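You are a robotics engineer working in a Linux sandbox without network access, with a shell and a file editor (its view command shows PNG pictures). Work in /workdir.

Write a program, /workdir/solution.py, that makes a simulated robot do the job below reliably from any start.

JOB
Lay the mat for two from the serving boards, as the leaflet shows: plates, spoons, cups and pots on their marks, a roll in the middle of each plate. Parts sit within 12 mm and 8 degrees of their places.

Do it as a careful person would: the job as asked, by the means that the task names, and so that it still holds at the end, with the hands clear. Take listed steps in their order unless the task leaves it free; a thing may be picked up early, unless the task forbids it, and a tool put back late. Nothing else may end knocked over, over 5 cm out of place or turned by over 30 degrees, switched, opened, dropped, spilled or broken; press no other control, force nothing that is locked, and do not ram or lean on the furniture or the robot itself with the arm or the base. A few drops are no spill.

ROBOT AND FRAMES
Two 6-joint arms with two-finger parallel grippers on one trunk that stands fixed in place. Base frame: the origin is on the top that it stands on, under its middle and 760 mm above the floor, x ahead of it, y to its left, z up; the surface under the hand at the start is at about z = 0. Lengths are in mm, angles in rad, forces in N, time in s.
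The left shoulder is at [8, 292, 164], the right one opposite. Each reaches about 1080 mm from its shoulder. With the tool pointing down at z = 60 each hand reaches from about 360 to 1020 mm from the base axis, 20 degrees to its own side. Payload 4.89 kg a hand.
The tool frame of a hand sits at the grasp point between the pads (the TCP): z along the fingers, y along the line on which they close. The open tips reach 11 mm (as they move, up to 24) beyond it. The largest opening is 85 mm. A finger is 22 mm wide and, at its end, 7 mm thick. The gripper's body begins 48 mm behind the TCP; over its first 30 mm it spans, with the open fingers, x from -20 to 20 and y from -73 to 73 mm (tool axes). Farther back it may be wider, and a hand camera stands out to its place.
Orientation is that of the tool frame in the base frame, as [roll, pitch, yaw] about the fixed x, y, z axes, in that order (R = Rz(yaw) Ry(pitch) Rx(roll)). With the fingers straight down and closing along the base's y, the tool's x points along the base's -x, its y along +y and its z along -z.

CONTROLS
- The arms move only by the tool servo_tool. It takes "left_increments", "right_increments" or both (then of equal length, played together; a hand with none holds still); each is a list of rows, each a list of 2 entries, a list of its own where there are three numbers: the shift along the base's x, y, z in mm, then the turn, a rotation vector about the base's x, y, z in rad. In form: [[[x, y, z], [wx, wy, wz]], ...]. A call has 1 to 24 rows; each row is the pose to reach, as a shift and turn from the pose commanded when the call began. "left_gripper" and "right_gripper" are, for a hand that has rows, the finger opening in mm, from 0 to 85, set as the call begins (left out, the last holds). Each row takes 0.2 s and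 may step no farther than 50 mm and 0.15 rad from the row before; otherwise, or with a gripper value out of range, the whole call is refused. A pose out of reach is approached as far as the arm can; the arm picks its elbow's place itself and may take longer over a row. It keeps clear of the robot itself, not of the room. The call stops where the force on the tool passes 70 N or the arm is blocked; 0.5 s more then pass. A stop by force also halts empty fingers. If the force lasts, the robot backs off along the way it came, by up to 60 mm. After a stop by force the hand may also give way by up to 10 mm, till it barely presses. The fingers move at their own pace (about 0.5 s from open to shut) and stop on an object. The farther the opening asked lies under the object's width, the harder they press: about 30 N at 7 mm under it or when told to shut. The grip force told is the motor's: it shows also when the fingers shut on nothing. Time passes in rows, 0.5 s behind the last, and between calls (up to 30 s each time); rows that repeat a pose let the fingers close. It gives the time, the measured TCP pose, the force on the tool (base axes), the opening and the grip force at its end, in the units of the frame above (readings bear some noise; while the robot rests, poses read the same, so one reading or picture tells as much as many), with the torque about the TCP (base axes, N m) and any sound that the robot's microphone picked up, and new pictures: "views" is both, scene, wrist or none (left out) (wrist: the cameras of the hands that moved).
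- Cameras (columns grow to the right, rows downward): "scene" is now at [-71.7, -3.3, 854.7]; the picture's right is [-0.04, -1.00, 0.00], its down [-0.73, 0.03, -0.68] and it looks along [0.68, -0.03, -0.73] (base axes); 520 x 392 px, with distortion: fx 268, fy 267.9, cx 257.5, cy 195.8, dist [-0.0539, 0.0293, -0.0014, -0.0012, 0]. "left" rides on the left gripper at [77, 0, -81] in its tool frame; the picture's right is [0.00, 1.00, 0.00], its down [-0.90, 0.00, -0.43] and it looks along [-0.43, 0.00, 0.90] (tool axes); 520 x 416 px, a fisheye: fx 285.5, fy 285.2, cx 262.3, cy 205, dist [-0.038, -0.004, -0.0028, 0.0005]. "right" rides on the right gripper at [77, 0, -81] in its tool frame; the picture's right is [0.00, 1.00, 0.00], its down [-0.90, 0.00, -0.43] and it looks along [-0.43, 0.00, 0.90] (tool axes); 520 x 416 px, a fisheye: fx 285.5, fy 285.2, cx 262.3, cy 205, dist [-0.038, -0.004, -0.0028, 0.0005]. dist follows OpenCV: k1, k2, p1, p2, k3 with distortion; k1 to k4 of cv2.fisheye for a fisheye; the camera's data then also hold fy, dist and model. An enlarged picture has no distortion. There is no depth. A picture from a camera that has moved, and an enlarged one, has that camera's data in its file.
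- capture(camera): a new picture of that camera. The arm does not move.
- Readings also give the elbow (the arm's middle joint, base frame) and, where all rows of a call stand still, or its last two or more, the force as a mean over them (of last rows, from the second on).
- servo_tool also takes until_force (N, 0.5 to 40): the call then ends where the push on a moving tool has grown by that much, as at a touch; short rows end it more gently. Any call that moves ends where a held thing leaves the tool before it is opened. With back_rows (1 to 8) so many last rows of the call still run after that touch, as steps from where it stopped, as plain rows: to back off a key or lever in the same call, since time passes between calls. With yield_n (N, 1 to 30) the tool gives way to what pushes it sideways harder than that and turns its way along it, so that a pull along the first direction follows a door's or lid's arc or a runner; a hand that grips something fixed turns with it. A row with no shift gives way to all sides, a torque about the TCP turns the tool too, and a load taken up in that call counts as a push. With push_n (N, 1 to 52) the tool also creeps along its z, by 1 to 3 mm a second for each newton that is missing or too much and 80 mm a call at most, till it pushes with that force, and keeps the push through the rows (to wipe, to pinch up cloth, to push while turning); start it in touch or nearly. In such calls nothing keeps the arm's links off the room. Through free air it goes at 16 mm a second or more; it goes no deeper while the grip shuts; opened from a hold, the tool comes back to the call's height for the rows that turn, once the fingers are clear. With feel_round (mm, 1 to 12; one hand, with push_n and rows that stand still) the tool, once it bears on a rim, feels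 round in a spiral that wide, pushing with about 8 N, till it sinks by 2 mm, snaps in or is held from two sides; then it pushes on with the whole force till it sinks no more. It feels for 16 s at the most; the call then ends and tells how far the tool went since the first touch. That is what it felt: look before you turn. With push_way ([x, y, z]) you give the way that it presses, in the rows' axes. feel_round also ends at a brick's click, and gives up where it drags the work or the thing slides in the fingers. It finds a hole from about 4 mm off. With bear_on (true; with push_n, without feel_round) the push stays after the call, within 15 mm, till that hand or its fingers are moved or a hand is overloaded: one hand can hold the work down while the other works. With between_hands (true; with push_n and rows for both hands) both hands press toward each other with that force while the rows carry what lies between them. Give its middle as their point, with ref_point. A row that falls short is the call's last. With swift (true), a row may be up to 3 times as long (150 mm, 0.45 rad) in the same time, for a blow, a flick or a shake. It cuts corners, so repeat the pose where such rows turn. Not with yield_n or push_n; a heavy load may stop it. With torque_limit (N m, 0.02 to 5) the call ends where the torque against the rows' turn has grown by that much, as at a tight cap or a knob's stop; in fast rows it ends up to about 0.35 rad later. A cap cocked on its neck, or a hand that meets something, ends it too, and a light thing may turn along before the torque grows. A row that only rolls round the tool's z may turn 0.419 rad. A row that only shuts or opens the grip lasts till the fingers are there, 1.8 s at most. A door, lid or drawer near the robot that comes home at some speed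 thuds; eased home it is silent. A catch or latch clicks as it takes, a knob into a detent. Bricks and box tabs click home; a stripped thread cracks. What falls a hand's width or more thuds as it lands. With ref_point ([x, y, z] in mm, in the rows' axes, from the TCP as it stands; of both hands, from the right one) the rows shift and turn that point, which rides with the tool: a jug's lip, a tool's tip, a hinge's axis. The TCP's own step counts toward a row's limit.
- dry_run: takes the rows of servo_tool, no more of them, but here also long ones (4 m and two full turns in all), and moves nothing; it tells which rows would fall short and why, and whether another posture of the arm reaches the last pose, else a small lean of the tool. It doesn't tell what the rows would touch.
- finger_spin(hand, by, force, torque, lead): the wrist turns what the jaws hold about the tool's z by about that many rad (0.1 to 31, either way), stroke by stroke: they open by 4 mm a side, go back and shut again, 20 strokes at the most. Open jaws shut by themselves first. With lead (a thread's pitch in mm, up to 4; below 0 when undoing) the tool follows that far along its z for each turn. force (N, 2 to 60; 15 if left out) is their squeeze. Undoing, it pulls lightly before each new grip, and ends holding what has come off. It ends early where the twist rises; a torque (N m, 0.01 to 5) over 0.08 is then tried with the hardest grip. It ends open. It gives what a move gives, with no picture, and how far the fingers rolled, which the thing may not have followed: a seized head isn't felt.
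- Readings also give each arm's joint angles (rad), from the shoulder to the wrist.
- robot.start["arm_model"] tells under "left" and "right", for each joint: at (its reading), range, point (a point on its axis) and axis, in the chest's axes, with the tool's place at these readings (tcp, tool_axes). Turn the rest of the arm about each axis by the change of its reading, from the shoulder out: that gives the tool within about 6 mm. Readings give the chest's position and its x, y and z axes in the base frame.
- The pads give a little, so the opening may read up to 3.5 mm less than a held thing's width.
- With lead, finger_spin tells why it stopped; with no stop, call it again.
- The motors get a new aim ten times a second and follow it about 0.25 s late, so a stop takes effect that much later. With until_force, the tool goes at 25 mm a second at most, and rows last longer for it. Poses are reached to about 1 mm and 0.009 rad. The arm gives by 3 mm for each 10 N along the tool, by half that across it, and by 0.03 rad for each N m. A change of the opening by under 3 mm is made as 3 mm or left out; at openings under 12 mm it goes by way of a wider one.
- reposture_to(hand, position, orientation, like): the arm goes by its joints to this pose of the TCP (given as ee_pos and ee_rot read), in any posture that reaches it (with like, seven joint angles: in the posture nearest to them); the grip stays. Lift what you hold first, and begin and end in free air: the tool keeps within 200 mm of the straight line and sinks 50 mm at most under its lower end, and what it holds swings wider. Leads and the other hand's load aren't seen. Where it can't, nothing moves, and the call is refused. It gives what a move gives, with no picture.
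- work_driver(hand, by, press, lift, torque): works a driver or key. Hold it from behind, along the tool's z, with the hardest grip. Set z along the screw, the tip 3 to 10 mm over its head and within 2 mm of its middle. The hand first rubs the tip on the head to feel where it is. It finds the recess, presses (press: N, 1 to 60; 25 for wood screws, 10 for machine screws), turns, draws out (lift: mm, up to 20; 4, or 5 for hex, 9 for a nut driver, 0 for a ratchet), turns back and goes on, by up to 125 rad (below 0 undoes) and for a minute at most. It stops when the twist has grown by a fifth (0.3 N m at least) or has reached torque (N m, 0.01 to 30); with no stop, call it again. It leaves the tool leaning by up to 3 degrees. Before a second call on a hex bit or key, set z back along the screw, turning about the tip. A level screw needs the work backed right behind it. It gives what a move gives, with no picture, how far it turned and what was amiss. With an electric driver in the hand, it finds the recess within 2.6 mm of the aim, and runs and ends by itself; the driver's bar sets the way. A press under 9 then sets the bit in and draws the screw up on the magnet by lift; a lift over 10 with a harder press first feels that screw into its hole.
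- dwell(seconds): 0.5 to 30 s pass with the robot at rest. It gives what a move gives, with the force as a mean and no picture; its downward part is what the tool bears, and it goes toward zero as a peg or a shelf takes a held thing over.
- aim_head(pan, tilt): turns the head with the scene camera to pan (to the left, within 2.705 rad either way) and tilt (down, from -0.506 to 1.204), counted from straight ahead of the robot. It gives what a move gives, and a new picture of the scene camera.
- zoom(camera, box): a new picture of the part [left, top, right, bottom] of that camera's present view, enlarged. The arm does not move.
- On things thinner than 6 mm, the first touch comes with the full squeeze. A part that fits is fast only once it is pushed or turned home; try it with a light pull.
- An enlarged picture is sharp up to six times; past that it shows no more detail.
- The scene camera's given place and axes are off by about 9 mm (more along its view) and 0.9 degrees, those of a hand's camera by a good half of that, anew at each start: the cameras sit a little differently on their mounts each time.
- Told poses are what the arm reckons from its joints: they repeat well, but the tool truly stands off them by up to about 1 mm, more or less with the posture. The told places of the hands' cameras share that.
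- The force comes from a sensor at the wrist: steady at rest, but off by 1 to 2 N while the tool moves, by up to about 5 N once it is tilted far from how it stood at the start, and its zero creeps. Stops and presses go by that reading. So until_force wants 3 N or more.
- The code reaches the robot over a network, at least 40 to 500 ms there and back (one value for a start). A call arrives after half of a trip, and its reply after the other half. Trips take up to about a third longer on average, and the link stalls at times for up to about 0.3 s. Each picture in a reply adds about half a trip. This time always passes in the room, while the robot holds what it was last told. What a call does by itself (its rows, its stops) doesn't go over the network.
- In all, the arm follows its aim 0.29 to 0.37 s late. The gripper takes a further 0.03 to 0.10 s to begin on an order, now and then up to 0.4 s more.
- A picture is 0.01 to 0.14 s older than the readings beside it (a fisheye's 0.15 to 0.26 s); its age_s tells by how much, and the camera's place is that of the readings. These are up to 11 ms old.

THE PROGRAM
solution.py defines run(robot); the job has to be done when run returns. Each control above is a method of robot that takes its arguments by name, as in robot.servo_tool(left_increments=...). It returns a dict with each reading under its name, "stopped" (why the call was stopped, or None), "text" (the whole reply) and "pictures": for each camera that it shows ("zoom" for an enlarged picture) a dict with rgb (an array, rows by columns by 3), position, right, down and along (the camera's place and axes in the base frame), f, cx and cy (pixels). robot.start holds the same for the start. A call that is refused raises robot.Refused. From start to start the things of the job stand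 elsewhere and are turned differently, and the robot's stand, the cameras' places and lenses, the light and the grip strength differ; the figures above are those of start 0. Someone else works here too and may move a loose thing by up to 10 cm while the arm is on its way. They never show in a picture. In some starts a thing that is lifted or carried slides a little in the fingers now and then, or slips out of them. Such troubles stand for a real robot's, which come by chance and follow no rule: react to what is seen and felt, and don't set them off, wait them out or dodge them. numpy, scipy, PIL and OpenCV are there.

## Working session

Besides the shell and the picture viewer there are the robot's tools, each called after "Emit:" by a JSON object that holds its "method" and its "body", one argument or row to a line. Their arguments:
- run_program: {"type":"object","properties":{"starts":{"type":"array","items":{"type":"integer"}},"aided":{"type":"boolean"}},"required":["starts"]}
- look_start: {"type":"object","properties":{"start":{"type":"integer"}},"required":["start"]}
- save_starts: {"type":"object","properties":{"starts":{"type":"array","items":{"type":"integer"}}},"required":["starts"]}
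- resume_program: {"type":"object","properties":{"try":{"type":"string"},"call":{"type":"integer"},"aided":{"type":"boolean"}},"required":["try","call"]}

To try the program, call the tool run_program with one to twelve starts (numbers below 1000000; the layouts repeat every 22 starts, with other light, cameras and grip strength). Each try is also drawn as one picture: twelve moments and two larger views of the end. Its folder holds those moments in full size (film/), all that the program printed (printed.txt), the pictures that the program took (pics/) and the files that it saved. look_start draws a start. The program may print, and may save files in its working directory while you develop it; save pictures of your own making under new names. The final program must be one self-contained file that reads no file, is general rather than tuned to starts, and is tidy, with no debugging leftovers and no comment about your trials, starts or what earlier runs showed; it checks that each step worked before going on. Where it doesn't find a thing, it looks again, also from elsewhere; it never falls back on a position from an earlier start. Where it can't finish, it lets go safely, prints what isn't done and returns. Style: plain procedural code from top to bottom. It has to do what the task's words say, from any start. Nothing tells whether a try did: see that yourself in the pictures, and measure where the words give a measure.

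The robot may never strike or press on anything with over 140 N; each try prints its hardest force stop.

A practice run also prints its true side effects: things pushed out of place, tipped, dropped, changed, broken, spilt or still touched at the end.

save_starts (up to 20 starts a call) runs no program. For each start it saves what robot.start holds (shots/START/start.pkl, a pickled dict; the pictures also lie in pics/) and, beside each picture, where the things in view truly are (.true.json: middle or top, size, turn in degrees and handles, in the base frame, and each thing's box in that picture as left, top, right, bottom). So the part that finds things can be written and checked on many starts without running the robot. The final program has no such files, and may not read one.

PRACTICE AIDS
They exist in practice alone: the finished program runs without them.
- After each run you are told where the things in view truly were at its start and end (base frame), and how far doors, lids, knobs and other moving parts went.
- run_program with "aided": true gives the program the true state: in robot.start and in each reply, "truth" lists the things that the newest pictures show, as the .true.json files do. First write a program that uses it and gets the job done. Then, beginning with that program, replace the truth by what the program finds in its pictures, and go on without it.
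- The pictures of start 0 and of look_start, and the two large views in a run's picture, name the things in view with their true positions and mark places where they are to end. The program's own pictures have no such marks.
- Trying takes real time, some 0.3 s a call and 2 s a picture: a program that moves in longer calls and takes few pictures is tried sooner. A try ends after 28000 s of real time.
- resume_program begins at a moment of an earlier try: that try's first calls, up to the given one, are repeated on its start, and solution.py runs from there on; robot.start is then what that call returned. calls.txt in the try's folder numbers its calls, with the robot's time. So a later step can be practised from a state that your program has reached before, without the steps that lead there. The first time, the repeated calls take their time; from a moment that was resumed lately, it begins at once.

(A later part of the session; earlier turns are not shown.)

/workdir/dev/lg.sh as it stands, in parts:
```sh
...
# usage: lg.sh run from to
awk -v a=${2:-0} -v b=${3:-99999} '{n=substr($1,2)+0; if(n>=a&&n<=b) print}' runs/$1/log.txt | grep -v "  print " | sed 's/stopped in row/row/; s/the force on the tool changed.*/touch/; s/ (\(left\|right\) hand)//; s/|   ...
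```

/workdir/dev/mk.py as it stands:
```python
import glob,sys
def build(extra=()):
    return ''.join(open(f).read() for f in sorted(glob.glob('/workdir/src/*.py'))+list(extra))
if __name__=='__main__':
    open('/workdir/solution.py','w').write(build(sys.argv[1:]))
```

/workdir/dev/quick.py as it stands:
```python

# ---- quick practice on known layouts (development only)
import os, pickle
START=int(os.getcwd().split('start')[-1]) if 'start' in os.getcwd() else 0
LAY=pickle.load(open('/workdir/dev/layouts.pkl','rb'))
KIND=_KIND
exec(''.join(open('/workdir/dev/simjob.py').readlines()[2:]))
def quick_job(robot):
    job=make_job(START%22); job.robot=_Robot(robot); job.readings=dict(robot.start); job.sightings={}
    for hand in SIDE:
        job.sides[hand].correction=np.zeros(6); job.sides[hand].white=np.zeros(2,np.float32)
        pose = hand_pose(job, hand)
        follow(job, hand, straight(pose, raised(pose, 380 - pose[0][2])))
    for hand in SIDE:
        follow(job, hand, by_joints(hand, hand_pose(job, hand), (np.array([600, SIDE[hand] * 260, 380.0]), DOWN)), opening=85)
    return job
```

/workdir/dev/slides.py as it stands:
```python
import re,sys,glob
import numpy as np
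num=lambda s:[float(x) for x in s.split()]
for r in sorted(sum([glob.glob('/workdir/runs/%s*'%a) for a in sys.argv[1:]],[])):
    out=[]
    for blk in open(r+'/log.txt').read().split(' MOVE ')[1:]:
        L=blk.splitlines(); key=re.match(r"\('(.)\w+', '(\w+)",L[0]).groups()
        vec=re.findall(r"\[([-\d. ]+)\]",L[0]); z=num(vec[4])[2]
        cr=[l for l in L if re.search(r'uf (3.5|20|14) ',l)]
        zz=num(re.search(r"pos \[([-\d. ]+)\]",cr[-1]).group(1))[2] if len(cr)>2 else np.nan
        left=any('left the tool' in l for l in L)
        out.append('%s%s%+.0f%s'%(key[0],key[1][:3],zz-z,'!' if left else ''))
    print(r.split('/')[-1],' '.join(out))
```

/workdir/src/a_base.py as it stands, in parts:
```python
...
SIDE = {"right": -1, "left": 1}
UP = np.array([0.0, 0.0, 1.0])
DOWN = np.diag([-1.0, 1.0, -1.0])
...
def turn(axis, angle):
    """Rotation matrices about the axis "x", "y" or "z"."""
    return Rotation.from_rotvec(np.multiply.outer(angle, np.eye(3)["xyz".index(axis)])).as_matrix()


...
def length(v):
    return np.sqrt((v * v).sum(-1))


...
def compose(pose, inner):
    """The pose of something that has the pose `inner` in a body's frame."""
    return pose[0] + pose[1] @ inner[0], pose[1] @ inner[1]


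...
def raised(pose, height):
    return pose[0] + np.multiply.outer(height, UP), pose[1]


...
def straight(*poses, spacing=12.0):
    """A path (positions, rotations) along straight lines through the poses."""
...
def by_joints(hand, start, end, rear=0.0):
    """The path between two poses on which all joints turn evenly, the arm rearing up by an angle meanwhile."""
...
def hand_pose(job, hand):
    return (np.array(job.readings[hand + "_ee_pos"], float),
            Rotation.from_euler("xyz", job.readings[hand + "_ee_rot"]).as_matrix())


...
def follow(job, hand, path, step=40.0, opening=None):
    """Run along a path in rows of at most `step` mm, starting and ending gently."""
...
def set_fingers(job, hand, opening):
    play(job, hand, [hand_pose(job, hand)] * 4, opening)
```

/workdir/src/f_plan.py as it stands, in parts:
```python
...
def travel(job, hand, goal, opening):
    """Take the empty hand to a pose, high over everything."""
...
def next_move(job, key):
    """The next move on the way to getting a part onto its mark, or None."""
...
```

```bash
cd /workdir; python dev/slides.py 023; for s in 58 70; do echo == $s; awk '/MOVE/{p=/roll/} /locate/{p=0} p' runs/023_start$s/log.txt | grep -v "print\|w 72\.\|w 71\." | sed 's/stopped in row/row/; s/the force on the tool changed.*/touch/; s/ (\(left\|right\) hand)//; s/|  \[\]//; s/     */  /g' | cut -c1-150; done; for s in 50 59 60 62 63 65; do echo -n "$s: "; awk '/MOVE/{p=/roll/} /locate/{p=0} p' runs/023_start$s/log.txt | grep -o "w 4[0-9.]* ff [0-9.]*" | tr '\n' ';'; echo; done
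```

```text
023_start50 rcup+3 rpla+2 lpla+4 rspo-2 lspo+0 rcup-1 lcup+2 ltoo-1 rsal+1 rrol+0 lrol+0
023_start58 rcup+5 rpla+1 lpla+2 lpla+2 rspo-2 lspo-2 rcup+nan rcup+nan! rcup+nan rcup+2 lcup-0 ltoo-0 rsal+0 rrol+6 lrol-0!
023_start59 rcup+3 rpla+2 lpla+2 rspo-2 lspo-1 rcup-2 lcup-0 ltoo+0 rsal+2 rrol+1 lrol+1
023_start60 rspo-3 rpla+2 lpla+2 rspo-1 lspo-2 rcup-1 lcup-2 ltoo-0 rsal+1 rrol+3 lrol+1
023_start62 rcup+4 rpla+3 lpla+3 rspo-2 lspo+3 rcup-1 lcup-0 ltoo-1 rsal+2 rrol+3 lrol-1
023_start63 rpla+4 lpla+3 rspo-2 lspo-3 rcup-1 lcup+0 ltoo-1 rsal+1 rrol+0 lrol+1
023_start65 rspo-2 rcup+3 rpla+4 lpla+nan! lpla+0 rspo-2 lspo-2 rcup-1 lcup+0 ltoo-1 rsal+1 rrol+4 lrol+0
023_start70 rpla+3 lpla+2 rspo-3 lspo-1 rcup-1 lcup-0 ltoo-0 rsal+3 rrol+2 lrol+nan! lrol+0
== 58
[403] MOVE ('right', 'roll') cost 45 [ 906.7 -478.5   24.9] -> [ 784.5 -225.9   26.5] tool [ 906.7 -478.5   31.9] [  0.   0. -10.] [ 784.5 -225.9   33
[406]  close look True [1.4 0.2 0.1] 0.35
[408]  servo r 4 uf None pos [ 906.8 -478.3   31.8] F [-0.2 -0.6  1.3] w 61.2 ff 0.0 
[409]  servo r 4 uf None pos [ 907.1 -478.3   33.8] F [-0.3 -0.5  3.7] w 44.0 ff 6.4 
[412]  servo r 12 uf 3.5 pos [ 785.2 -226.3   39.1] F [-0.3 -0.5 -0.6] w 43.5 ff 5.2 | row 12: touch
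[413]  servo r 4 uf None pos [ 785.2 -226.3   39.1] F [-0.4 -0.3 -0.1] w 62.0 ff 0.0 
[428] MOVE ('left', 'roll') cost 46 [860.1 486.6  28.3] -> [785.4  76.8  26.5] tool [860.1 486.6  35.3] [  0.   0. -10.] [785.4  76.8  33.5] [  0.   0
[431]  close look True [ 1.5 -0.4 -0.3] 0.43
[433]  servo l 4 uf None pos [860.1 486.4  35.3] F [0.4 0.7 0.8] w 61.2 ff 0.0 
[434]  servo l 4 uf None pos [860.  486.6  35.5] F [0.5 0.2 1.1] w 47.2 ff 1.9 | row 4: the held thing left the tool; the comman []
[435]  servo l 4 uf None pos [860.1 486.7  35.1] F [0.6 0.  0.5] w 44.8 ff 1.6 | row 4: the held thing left the tool; the comman []
[436]  servo l 4 uf None pos [860.1 486.7  35.1] F [0.3 0.2 0.5] w 44.8 ff 1.4 
[437]  servo l 4 uf None pos [860.1 486.7  35.1] F [0.4 0.3 0.7] w 44.8 ff 1.3 
[440]  servo l 12 uf 3.5 pos [785.4  77.1  33.3] F [ 0.6 -0.3  0.7] w 44.8 ff 1.8 
[441]  servo l 4 uf None pos [785.4  77.1  33.3] F [ 0.4 -0.4  0.8] w 62.4 ff 0.1 
== 70
[235] MOVE ('right', 'roll') cost 47 [ 855.2 -430.3   28. ] -> [ 786.6 -172.8   26.5] tool [ 855.2 -430.3   35. ] [  0.   0. -10.] [ 786.6 -172.8   33
[238]  close look True [ 0.4  0.1 -0.5] 0.45
[240]  servo r 4 uf None pos [ 855.2 -430.2   35.5] F [-0.2  0.4  0.6] w 61.2 ff 0.1 
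[241]  servo r 4 uf None pos [ 855.4 -430.1   36.9] F [-1.   0.7  3.4] w 43.6 ff 7.8 
[244]  servo r 12 uf 3.5 pos [ 787.3 -173.4   35. ] F [-0.3 -0.2  1. ] w 43.6 ff 7.5 | row 12: touch
[245]  servo r 4 uf None pos [ 787.3 -173.3   35. ] F [-0.3  0.   0.3] w 62.0 ff 0.1 
[260] MOVE ('left', 'roll') cost 38 [878.3 389.1  27. ] -> [785.4 128.2  26.5] tool [878.3 389.1  34. ] [  0.   0. -10.] [785.4 128.2  33.5] [  0.   0
[263]  close look True [ 1.  -0.1 -0.2] 0.41
[265]  servo l 4 uf None pos [878.1 388.7  33.8] F [0.6 0.1 0.8] w 61.2 ff 0.0 
[266]  servo l 4 uf None pos [877.3 389.1  34. ] F [ 0.5  0.4 -0.1] w 45.2 ff 0.9 | row 4: the held thing left the tool; the comman []
[267]  servo l 4 uf None pos [878.5 388.7  33.9] F [0.2 0.1 0. ] w 45.2 ff 1.5 
[268]  servo l 4 uf None pos [878.5 388.7  33.9] F [0.  0.3 0.2] w 45.2 ff 1.3 
[270]  holds False 45.2 0.5 [0.  1.2 0.1] [-17.   2.   0.]
[270]  holds False 45.2 0.5 [0.  1.2 0.1] [-17.   2.   0.]
[271]  servo l 4 uf None pos [785.5 128.2 104.1] F [0.  1.1 0.4] w 62.0 ff 0.0 
[272] TROUBLE the roll slipped out
[300] MOVE ('left', 'roll') cost 43 [784.5 132.5  26.1] -> [785.4 128.1  26.5] tool [784.5 132.5  33.1] [  0.   0. -10.] [785.4 128.1  33.5] [  0.   0
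[303]  close look True [4.9 0.6 0.5] 0.32
[305]  servo l 4 uf None pos [784.3 132.9  33. ] F [0.6 0.1 0.3] w 60.8 ff 0.1 
[306]  servo l 4 uf None pos [784.3 132.8  33.4] F [0.1 0.  2. ] w 44.8 ff 1.9 
[307]  servo l 4 uf None pos [784.3 132.8  33.3] F [ 0.1 -0.1  2.3] w 44.8 ff 1.7 
[310]  servo l 8 uf 3.5 pos [785.8 128.4  33.5] F [ 0.  -0.2  1.3] w 44.4 ff 1.0 
[311]  servo l 4 uf None pos [785.8 128.4  33.5] F [ 0.4 -0.1  0.5] w 62.4 ff 0.1 
50: w 45.9 ff 5.1;w 45.9 ff 4.8;w 45.6 ff 4.6;w 45.6 ff 4.7;
59: w 46.1 ff 4.0;w 46.1 ff 4.3;w 46.1 ff 4.3;w 46.1 ff 4.1;
60: w 46.5 ff 4.5;w 45.9 ff 3.6;w 46.5 ff 4.0;w 46.5 ff 4.0;
62: w 45.5 ff 3.6;w 45.5 ff 3.9;w 45.5 ff 4.5;w 45.5 ff 3.8;
63: w 45.9 ff 4.0;w 45.9 ff 4.3;w 45.9 ff 4.1;w 45.9 ff 4.3;
65: w 45.6 ff 3.3;w 45.6 ff 2.7;w 46.0 ff 4.6;w 46.0 ff 4.5;
```

```bash
cd /workdir && cat > solution.py <<'E'
def run(robot):
    r=robot.dwell(seconds=0.5)
    print(r["right_width"], r["right_finger_force"], r["right_force"], r["left_width"], r["left_finger_force"])
    robot.capture(camera="right"); robot.capture(camera="left")
E
```

```text
(no output)
```

Emit:
{"method": "resume_program", "body": {
  "try": "023_start70",
  "call": 241
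}}

```text
start 70: the program ran to its end; ended at 558 s after 3 calls; force stops 0; side effects: place roll is still touched; picture: runs/024_start70/film.png
truly, at the start (base frame, mm): dinner plate middle [675.0, -493.0, 22.0], turned 90.0 degrees; table spoon middle [705.0, -335.0, 16.0], turned 180.0 degrees; steel cup middle [855.0, -345.0, 44.0], turned 90.0 degrees; bread roll middle [855.0, -430.0, 28.0], turned -180.0 degrees; salt pot middle [847.0, -528.0, 45.0], turned 57.0 degrees; dinner plate middle [688.0, 527.0, 22.0], turned 89.0 degrees; table spoon middle [715.0, 368.0, 16.0], turned 179.0 degrees; steel cup middle [865.0, 635.0, 44.0], turned -132.0 degrees; bread roll middle [878.0, 390.0, 28.0], turned 104.0 degrees; toothpick pot middle [888.0, 535.0, 45.0], turned -16.0 degrees; table laying leaflet middle [538.0, 9.0, 143.0], turned 90.0 degrees; left serving board middle [725.0, -460.0, 4.0], turned 90.0 degrees; printed table mat middle [760.0, 10.0, 2.0], turned 90.0 degrees; bag of rolls middle [253.0, 130.0, 30.0]; bag of snacks middle [296.0, -46.0, 32.0]; pot holder middle [292.0, 337.0, 9.0]
truly, at the end (base frame, mm): dinner plate middle [786.0, -173.0, 18.0], turned 90.0 degrees; table spoon middle [800.0, -27.0, 12.0], turned 180.0 degrees; steel cup middle [653.0, -26.0, 40.0], turned 127.0 degrees; bread roll middle [855.0, -430.0, 28.0], turned 180.0 degrees; salt pot middle [642.0, -267.0, 41.0], turned 75.0 degrees; dinner plate middle [784.0, 129.0, 18.0], turned -17.0 degrees; table spoon middle [799.0, 273.0, 12.0], turned 180.0 degrees; steel cup middle [653.0, 275.0, 40.0], turned -149.0 degrees; bread roll middle [878.0, 390.0, 28.0], turned 104.0 degrees; toothpick pot middle [642.0, 48.0, 41.0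], turned -59.0 degrees; left serving board middle [725.0, -460.0, 4.0], turned 90.0 degrees; lid middle [600.0, 705.0, 238.0], turned -90.0 degrees; orange flask middle [600.0, 705.0, 124.0], turned -90.0 degrees; right serving board middle [737.0, 493.0, 4.0], turned 89.0 degrees; lid middle [570.0, 835.0, 226.0], turned -90.0 degrees; drinking bottle middle [570.0, 835.0, 117.0], turned -90.0 degrees
43.6 7.0 [-0.6, 0.5, 3.6] 85.2 0.0
```

Emit:
{"method": "resume_program", "body": {
  "try": "023_start70",
  "call": 246
}}

```text
start 70: the program ran to its end; ended at 574 s after 3 calls; force stops 0; side effects: none; picture: runs/025_start70/film.png
truly, at the start (base frame, mm): dinner plate middle [675.0, -493.0, 22.0], turned 90.0 degrees; table spoon middle [705.0, -335.0, 16.0], turned 180.0 degrees; steel cup middle [855.0, -345.0, 44.0], turned 90.0 degrees; bread roll middle [855.0, -430.0, 28.0], turned -180.0 degrees; salt pot middle [847.0, -528.0, 45.0], turned 57.0 degrees; dinner plate middle [688.0, 527.0, 22.0], turned 89.0 degrees; table spoon middle [715.0, 368.0, 16.0], turned 179.0 degrees; steel cup middle [865.0, 635.0, 44.0], turned -132.0 degrees; bread roll middle [878.0, 390.0, 28.0], turned 104.0 degrees; toothpick pot middle [888.0, 535.0, 45.0], turned -16.0 degrees; table laying leaflet middle [538.0, 9.0, 143.0], turned 90.0 degrees; left serving board middle [725.0, -460.0, 4.0], turned 90.0 degrees; printed table mat middle [760.0, 10.0, 2.0], turned 90.0 degrees; bag of rolls middle [253.0, 130.0, 30.0]; bag of snacks middle [296.0, -46.0, 32.0]; pot holder middle [292.0, 337.0, 9.0]
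truly, at the end (base frame, mm): dinner plate middle [786.0, -173.0, 18.0], turned 90.0 degrees; table spoon middle [800.0, -27.0, 12.0], turned 180.0 degrees; steel cup middle [653.0, -26.0, 40.0], turned 127.0 degrees; bread roll middle [787.0, -173.0, 27.0], turned 90.0 degrees; salt pot middle [642.0, -267.0, 41.0], turned 75.0 degrees; dinner plate middle [784.0, 129.0, 18.0], turned -17.0 degrees; table spoon middle [799.0, 273.0, 12.0], turned 180.0 degrees; steel cup middle [653.0, 275.0, 40.0], turned -149.0 degrees; bread roll middle [878.0, 390.0, 28.0], turned 104.0 degrees; toothpick pot middle [642.0, 48.0, 41.0], turned -59.0 degrees; printed table mat middle [760.0, 10.0, 2.0], turned 90.0 degrees; lid middle [600.0, 705.0, 238.0], turned -90.0 degrees; table laying leaflet middle [538.0, 9.0, 143.0], turned 90.0 degrees; left serving board middle [725.0, -460.0, 4.0], turned 90.0 degrees; orange flask middle [600.0, 705.0, 124.0], turned -90.0 degrees; right serving board middle [737.0, 493.0, 4.0], turned 89.0 degrees
62.0 0.0 [-0.6, 0.1, -0.4] 85.2 0.0
```

Emit:
{"method": "resume_program", "body": {
  "try": "023_start70",
  "call": 268
}}

```text
start 70: the program ran to its end; ended at 618 s after 3 calls; force stops 0; side effects: place roll broken; place roll is still touched; picture: runs/026_start70/film.png
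truly, at the start (base frame, mm): dinner plate middle [675.0, -493.0, 22.0], turned 90.0 degrees; table spoon middle [705.0, -335.0, 16.0], turned 180.0 degrees; steel cup middle [855.0, -345.0, 44.0], turned 90.0 degrees; bread roll middle [855.0, -430.0, 28.0], turned -180.0 degrees; salt pot middle [847.0, -528.0, 45.0], turned 57.0 degrees; dinner plate middle [688.0, 527.0, 22.0], turned 89.0 degrees; table spoon middle [715.0, 368.0, 16.0], turned 179.0 degrees; steel cup middle [865.0, 635.0, 44.0], turned -132.0 degrees; bread roll middle [878.0, 390.0, 28.0], turned 104.0 degrees; toothpick pot middle [888.0, 535.0, 45.0], turned -16.0 degrees; table laying leaflet middle [538.0, 9.0, 143.0], turned 90.0 degrees; left serving board middle [725.0, -460.0, 4.0], turned 90.0 degrees; printed table mat middle [760.0, 10.0, 2.0], turned 90.0 degrees; bag of rolls middle [253.0, 130.0, 30.0]; bag of snacks middle [296.0, -46.0, 32.0]; pot holder middle [292.0, 337.0, 9.0]
truly, at the end (base frame, mm): dinner plate middle [786.0, -173.0, 18.0], turned 90.0 degrees; table spoon middle [800.0, -27.0, 12.0], turned 180.0 degrees; steel cup middle [653.0, -26.0, 40.0], turned 127.0 degrees; bread roll middle [787.0, -173.0, 27.0], turned 90.0 degrees; salt pot middle [642.0, -267.0, 41.0], turned 75.0 degrees; dinner plate middle [784.0, 129.0, 18.0], turned -17.0 degrees; table spoon middle [799.0, 273.0, 12.0], turned 180.0 degrees; steel cup middle [653.0, 275.0, 40.0], turned -149.0 degrees; bread roll middle [878.0, 389.0, 28.0], turned 103.0 degrees; toothpick pot middle [642.0, 48.0, 41.0], turned -59.0 degrees; right serving board middle [737.0, 493.0, 4.0], turned 89.0 degrees; left serving board middle [725.0, -460.0, 4.0], turned 90.0 degrees; printed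 table mat middle [760.0, 10.0, 2.0], turned 90.0 degrees; orange flask middle [600.0, 705.0, 124.0], turned -90.0 degrees
84.8 0.0 [-0.5, -0.1, -0.2] 45.2 1.2
```

```bash
cd /workdir && for r in runs/023_*; do echo -n "$r "; grep -h " w 8\.[0-9] ff" $r/log.txt | head -1 | sed 's/.* w /w /' | cut -c1-16; done; sed -i 's/job=make_job(START%22)/job=make_job([k for k in LAY if k%22==START%22][0])/' dev/quick.py; cat > dev/x_roll.py <<'E'
OUT=open('exp.txt','w')
def true_roll(job,hand):
    r=job.robot.capture(camera=hand); p=hand_pose(job,hand)[0]
    t=min([t for t in r['truth'] if t['name']=='bread roll'],key=lambda t:length(np.array(t['centre'])-p))
    return np.array(t['centre'],float),turn('z',np.radians(t['yaw']))
def run(robot):
    job=quick_job(robot)
    for hand in SIDE:
        plan=next_move(job,(hand,'roll')); tool=compose(plan.start,plan.grip)
        travel(job,hand,raised(tool,100),72)
        for _ in range(2):
            pose=true_roll(job,hand); R=pose[1]@DOWN
            if (R[:,0]@tool[1][:,0])<0: R=R@turn('z',np.pi)
            follow(job,hand,straight(hand_pose(job,hand),(pose[0]+70*UP,R)))
            if _==0:
                follow(job,hand,straight(hand_pose(job,hand),(pose[0]+12*UP,R)),15); follow(job,hand,straight(hand_pose(job,hand),(pose[0]+70*UP,R)))
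        for h,al in [(h,al) for h in (5,8,11,14) for al in (-8,-3,0,3,8)]:
            P=pose[0]+h*UP+al*pose[1][:,0]
            follow(job,hand,straight(hand_pose(job,hand),(P,R)),15,opening=62)
            res=[]
            for w in (47,):
                job.readings.update(job.robot.servo_tool(**{hand+'_increments':[[[0,0,0],[0,0,0]]]*4,hand+'_gripper':w}))
                res.append('%s w %.1f Fz %.1f ff %.1f'%('!' if job.readings['stopped'] else ' ',job.readings[hand+'_width'],job.readings[hand+'_force'][2],job.readings[hand+'_finger_force']))
                for k in range(2):
                    r=job.robot.dwell(seconds=0.5); res.append('%.1f'%r[hand+'_finger_force'])
            set_fingers(job,hand,62)
            print(hand,h,al,*res,file=OUT,flush=True)
        follow(job,hand,straight(hand_pose(job,hand),(P+140*UP,R)),15)
        follow(job, hand, by_joints(hand, hand_pose(job, hand), (np.array([600, SIDE[hand] * 260, 380.0]), DOWN)), opening=85)
E
python dev/mk.py dev/log.py dev/quick.py dev/x_roll.py
```

```text
runs/023_start50 w 8.4 ff 41.8 | 
runs/023_start58 w 8.4 ff 33.0 | 
runs/023_start59 w 8.3 ff 40.4 | 
runs/023_start60 w 8.4 ff 29.2 | 
runs/023_start62 w 8.5 ff 44.9 | 
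runs/023_start63 w 8.4 ff 36.9 | 
runs/023_start65 w 8.4 ff 42.7 | 
runs/023_start70 w 8.4 ff 37.7 | 
```

Emit:
{"method": "run_program", "body": {
  "starts": [70,50],
  "aided": true
}}

```text
start 70: the program crashed; ended at 16 s after 7 calls; force stops 0; side effects: none; picture: runs/027_start70/film.png
truly, at the start (base frame, mm): dinner plate middle [675.0, -493.0, 22.0], turned 90.0 degrees; table spoon middle [705.0, -335.0, 16.0], turned 180.0 degrees; steel cup middle [855.0, -345.0, 44.0], turned 90.0 degrees; bread roll middle [855.0, -430.0, 28.0], turned -180.0 degrees; salt pot middle [847.0, -528.0, 45.0], turned 57.0 degrees; dinner plate middle [688.0, 527.0, 22.0], turned 89.0 degrees; table spoon middle [715.0, 368.0, 16.0], turned 179.0 degrees; steel cup middle [865.0, 635.0, 44.0], turned -132.0 degrees; bread roll middle [878.0, 390.0, 28.0], turned 104.0 degrees; toothpick pot middle [888.0, 535.0, 45.0], turned -16.0 degrees; table laying leaflet middle [538.0, 9.0, 143.0], turned 90.0 degrees; left serving board middle [725.0, -460.0, 4.0], turned 90.0 degrees; printed table mat middle [760.0, 10.0, 2.0], turned 90.0 degrees; bag of rolls middle [253.0, 130.0, 30.0]; bag of snacks middle [296.0, -46.0, 32.0]; pot holder middle [292.0, 337.0, 9.0]
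truly, at the end (base frame, mm): dinner plate middle [675.0, -493.0, 22.0], turned 90.0 degrees; table spoon middle [705.0, -335.0, 16.0], turned 180.0 degrees; steel cup middle [855.0, -345.0, 44.0], turned 90.0 degrees; bread roll middle [855.0, -430.0, 28.0], turned -180.0 degrees; salt pot middle [847.0, -528.0, 45.0], turned 57.0 degrees; dinner plate middle [688.0, 527.0, 22.0], turned 89.0 degrees; table spoon middle [715.0, 368.0, 16.0], turned 179.0 degrees; steel cup middle [865.0, 635.0, 44.0], turned -132.0 degrees; bread roll middle [878.0, 390.0, 28.0], turned 104.0 degrees; toothpick pot middle [888.0, 535.0, 45.0], turned -16.0 degrees; left serving board middle [725.0, -460.0, 4.0], turned 90.0 degrees; table laying leaflet middle [538.0, 9.0, 143.0], turned 90.0 degrees; printed table mat middle [760.0, 10.0, 2.0], turned 90.0 degrees
Traceback (most recent call last):
  File "solution.py", line 1364, in run
    follow(job,hand,straight(hand_pose(job,hand),(pose[0]+70*UP,R)))
    ~~~~~~^^^^^^^^^^^^^^^^^^^^^^^^^^^^^^^^^^^^^^^^^^^^^^^^^^^^^^^^^^
  File "solution.py", line 240, in follow
    raise Trouble(f"the {hand} hand was held up on its way ({stopped})")
<run_path>.Trouble: the right hand was held up on its way (it fell short)

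start 50: the program ran to its end; ended at 399 s after 222 calls; force stops 0; side effects: none; picture: runs/027_start50/film.png
truly, at the start (base frame, mm): dinner plate middle [675.0, -543.0, 22.0], turned 90.0 degrees; table spoon middle [705.0, -385.0, 16.0], turned 180.0 degrees; steel cup middle [877.0, -349.0, 43.0], turned -83.0 degrees; bread roll middle [855.0, -480.0, 28.0], turned 180.0 degrees; salt pot middle [892.0, -584.0, 45.0], turned 75.0 degrees; dinner plate middle [690.0, 463.0, 22.0], turned 90.0 degrees; table spoon middle [618.0, 274.0, 13.0], turned 14.0 degrees; steel cup middle [847.0, 272.0, 43.0], turned 77.0 degrees; bread roll middle [889.0, 369.0, 28.0], turned -140.0 degrees; toothpick pot middle [876.0, 555.0, 45.0], turned 65.0 degrees; table laying leaflet middle [535.0, -40.0, 143.0], turned 90.0 degrees; left serving board middle [725.0, -510.0, 4.0], turned 90.0 degrees; printed table mat middle [760.0, -40.0, 2.0], turned 90.0 degrees; bag of snacks middle [296.0, -96.0, 32.0]; bag of rolls middle [253.0, 80.0, 30.0]; red cloth middle [408.0, -651.0, 13.0], its own corners [[357.0, -520.0, 3.0], [330.0, -669.0, 6.0], [351.0, -742.0, 23.0], [466.0, -549.0, 21.0]], 51% lying open
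truly, at the end (base frame, mm): dinner plate middle [675.0, -543.0, 22.0], turned 90.0 degrees; table spoon middle [705.0, -385.0, 16.0], turned 180.0 degrees; steel cup middle [877.0, -349.0, 43.0], turned -83.0 degrees; bread roll middle [855.0, -479.0, 28.0], turned 179.0 degrees; salt pot middle [892.0, -584.0, 45.0], turned 75.0 degrees; dinner plate middle [690.0, 463.0, 22.0], turned 90.0 degrees; table spoon middle [618.0, 274.0, 13.0], turned 14.0 degrees; steel cup middle [847.0, 272.0, 43.0], turned 77.0 degrees; bread roll middle [890.0, 370.0, 28.0], turned -140.0 degrees; toothpick pot middle [876.0, 555.0, 45.0], turned 65.0 degrees; table laying leaflet middle [535.0, -40.0, 143.0], turned 90.0 degrees; lid middle [600.0, 655.0, 238.0], turned -90.0 degrees; right serving board middle [740.0, 430.0, 4.0], turned 90.0 degrees
```

```bash
cd /workdir && paste runs/027_start70/exp.txt runs/027_start50/exp.txt | column -t -s $'\t'
```

```text
bash: column: command not found
```

```bash
cd /workdir; cat runs/027_start50/exp.txt; cat dev/x_roll.py; wc -l src/*.py
```

```text
right 5 -8   w 48.3 Fz 2.3 ff 2.3 2.6 3.0
right 5 -3   w 48.0 Fz 2.2 ff 2.7 2.7 3.4
right 5 0 ! w 48.0 Fz 0.2 ff 2.5 2.7 2.5
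right 5 3 ! w 48.3 Fz -0.2 ff 0.4 1.5 0.9
right 5 8   w 45.3 Fz 1.7 ff 3.3 3.5 2.8
right 8 -8   w 47.7 Fz 1.0 ff 1.4 1.6 1.8
right 8 -3   w 48.0 Fz 0.5 ff 1.3 1.0 0.9
right 8 0   w 45.9 Fz 1.1 ff 2.1 2.2 2.2
right 8 3   w 47.7 Fz 1.4 ff 2.0 1.6 1.7
right 8 8   w 47.7 Fz 1.2 ff 1.5 1.1 1.3
right 11 -8   w 46.5 Fz 1.3 ff 1.3 2.5 2.2
right 11 -3   w 47.7 Fz 1.9 ff 1.7 1.8 1.5
right 11 0   w 48.0 Fz 1.2 ff 1.1 1.6 1.1
right 11 3   w 46.5 Fz 1.1 ff 2.0 1.8 2.4
right 11 8   w 47.7 Fz 1.2 ff 1.8 1.4 1.7
right 14 -8   w 48.0 Fz 1.3 ff 1.4 1.1 1.4
right 14 -3   w 46.5 Fz 2.3 ff 2.6 2.7 2.3
right 14 0   w 47.7 Fz 1.0 ff 1.9 2.1 1.9
right 14 3 ! w 48.3 Fz 0.0 ff 0.3 2.7 2.5
right 14 8 ! w 48.0 Fz -0.4 ff 1.3 0.8 1.4
left 5 -8   w 48.3 Fz 2.8 ff 2.2 2.2 2.5
left 5 -3   w 48.0 Fz 2.6 ff 3.0 2.9 2.2
left 5 0   w 47.1 Fz 2.8 ff 3.6 3.6 3.3
left 5 3   w 47.1 Fz 2.9 ff 3.3 4.1 3.1
left 5 8   w 48.0 Fz 3.0 ff 2.7 3.4 2.5
left 8 -8 ! w 48.0 Fz 0.1 ff 0.8 1.2 1.1
left 8 -3   w 46.8 Fz 1.3 ff 2.2 2.2 1.6
left 8 0   w 48.0 Fz 0.6 ff 1.1 1.3 0.9
left 8 3   w 46.8 Fz 2.1 ff 1.8 1.9 2.2
left 8 8 ! w 47.7 Fz 1.2 ff 2.8 1.7 0.9
left 11 -8   w 48.0 Fz 1.1 ff 1.7 1.7 1.2
left 11 -3   w 46.5 Fz 1.9 ff 1.9 2.2 2.4
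left 11 0   w 47.7 Fz 1.6 ff 1.6 1.7 1.9
left 11 3 ! w 48.0 Fz -0.1 ff 0.6 0.7 1.4
left 11 8   w 47.7 Fz 1.7 ff 2.1 1.6 1.5
left 14 -8   w 48.0 Fz 1.0 ff 1.3 1.1 1.6
left 14 -3   w 46.5 Fz 1.6 ff 2.1 2.3 2.0
left 14 0   w 47.7 Fz 1.3 ff 1.6 1.7 1.2
left 14 3   w 48.0 Fz 1.8 ff 1.5 1.6 1.7
left 14 8   w 46.5 Fz 1.7 ff 2.0 2.5 2.0
OUT=open('exp.txt','w')
def true_roll(job,hand):
    r=job.robot.capture(camera=hand); p=hand_pose(job,hand)[0]
    t=min([t for t in r['truth'] if t['name']=='bread roll'],key=lambda t:length(np.array(t['centre'])-p))
    return np.array(t['centre'],float),turn('z',np.radians(t['yaw']))
def run(robot):
    job=quick_job(robot)
    for hand in SIDE:
        plan=next_move(job,(hand,'roll')); tool=compose(plan.start,plan.grip)
        travel(job,hand,raised(tool,100),72)
        for _ in range(2):
            pose=true_roll(job,hand); R=pose[1]@DOWN
            if (R[:,0]@tool[1][:,0])<0: R=R@turn('z',np.pi)
            follow(job,hand,straight(hand_pose(job,hand),(pose[0]+70*UP,R)))
            if _==0:
                follow(job,hand,straight(hand_pose(job,hand),(pose[0]+12*UP,R)),15); follow(job,hand,straight(hand_pose(job,hand),(pose[0]+70*UP,R)))
        for h,al in [(h,al) for h in (5,8,11,14) for al in (-8,-3,0,3,8)]:
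            P=pose[0]+h*UP+al*pose[1][:,0]
            follow(job,hand,straight(hand_pose(job,hand),(P,R)),15,opening=62)
            res=[]
            for w in (47,):
                job.readings.update(job.robot.servo_tool(**{hand+'_increments':[[[0,0,0],[0,0,0]]]*4,hand+'_gripper':w}))
                res.append('%s w %.1f Fz %.1f ff %.1f'%('!' if job.readings['stopped'] else ' ',job.readings[hand+'_width'],job.readings[hand+'_force'][2],job.readings[hand+'_finger_force']))
                for k in range(2):
                    r=job.robot.dwell(seconds=0.5); res.append('%.1f'%r[hand+'_finger_force'])
            set_fingers(job,hand,62)
            print(hand,h,al,*res,file=OUT,flush=True)
        follow(job,hand,straight(hand_pose(job,hand),(P+140*UP,R)),15)
        follow(job, hand, by_joints(hand, hand_pose(job, hand), (np.array([600, SIDE[hand] * 260, 380.0]), DOWN)), opening=85)
  251 src/a_base.py
   96 src/b_views.py
   87 src/c_mat.py
  246 src/e_find.py
  286 src/f_plan.py
  286 src/g_job.py
 1252 total
```

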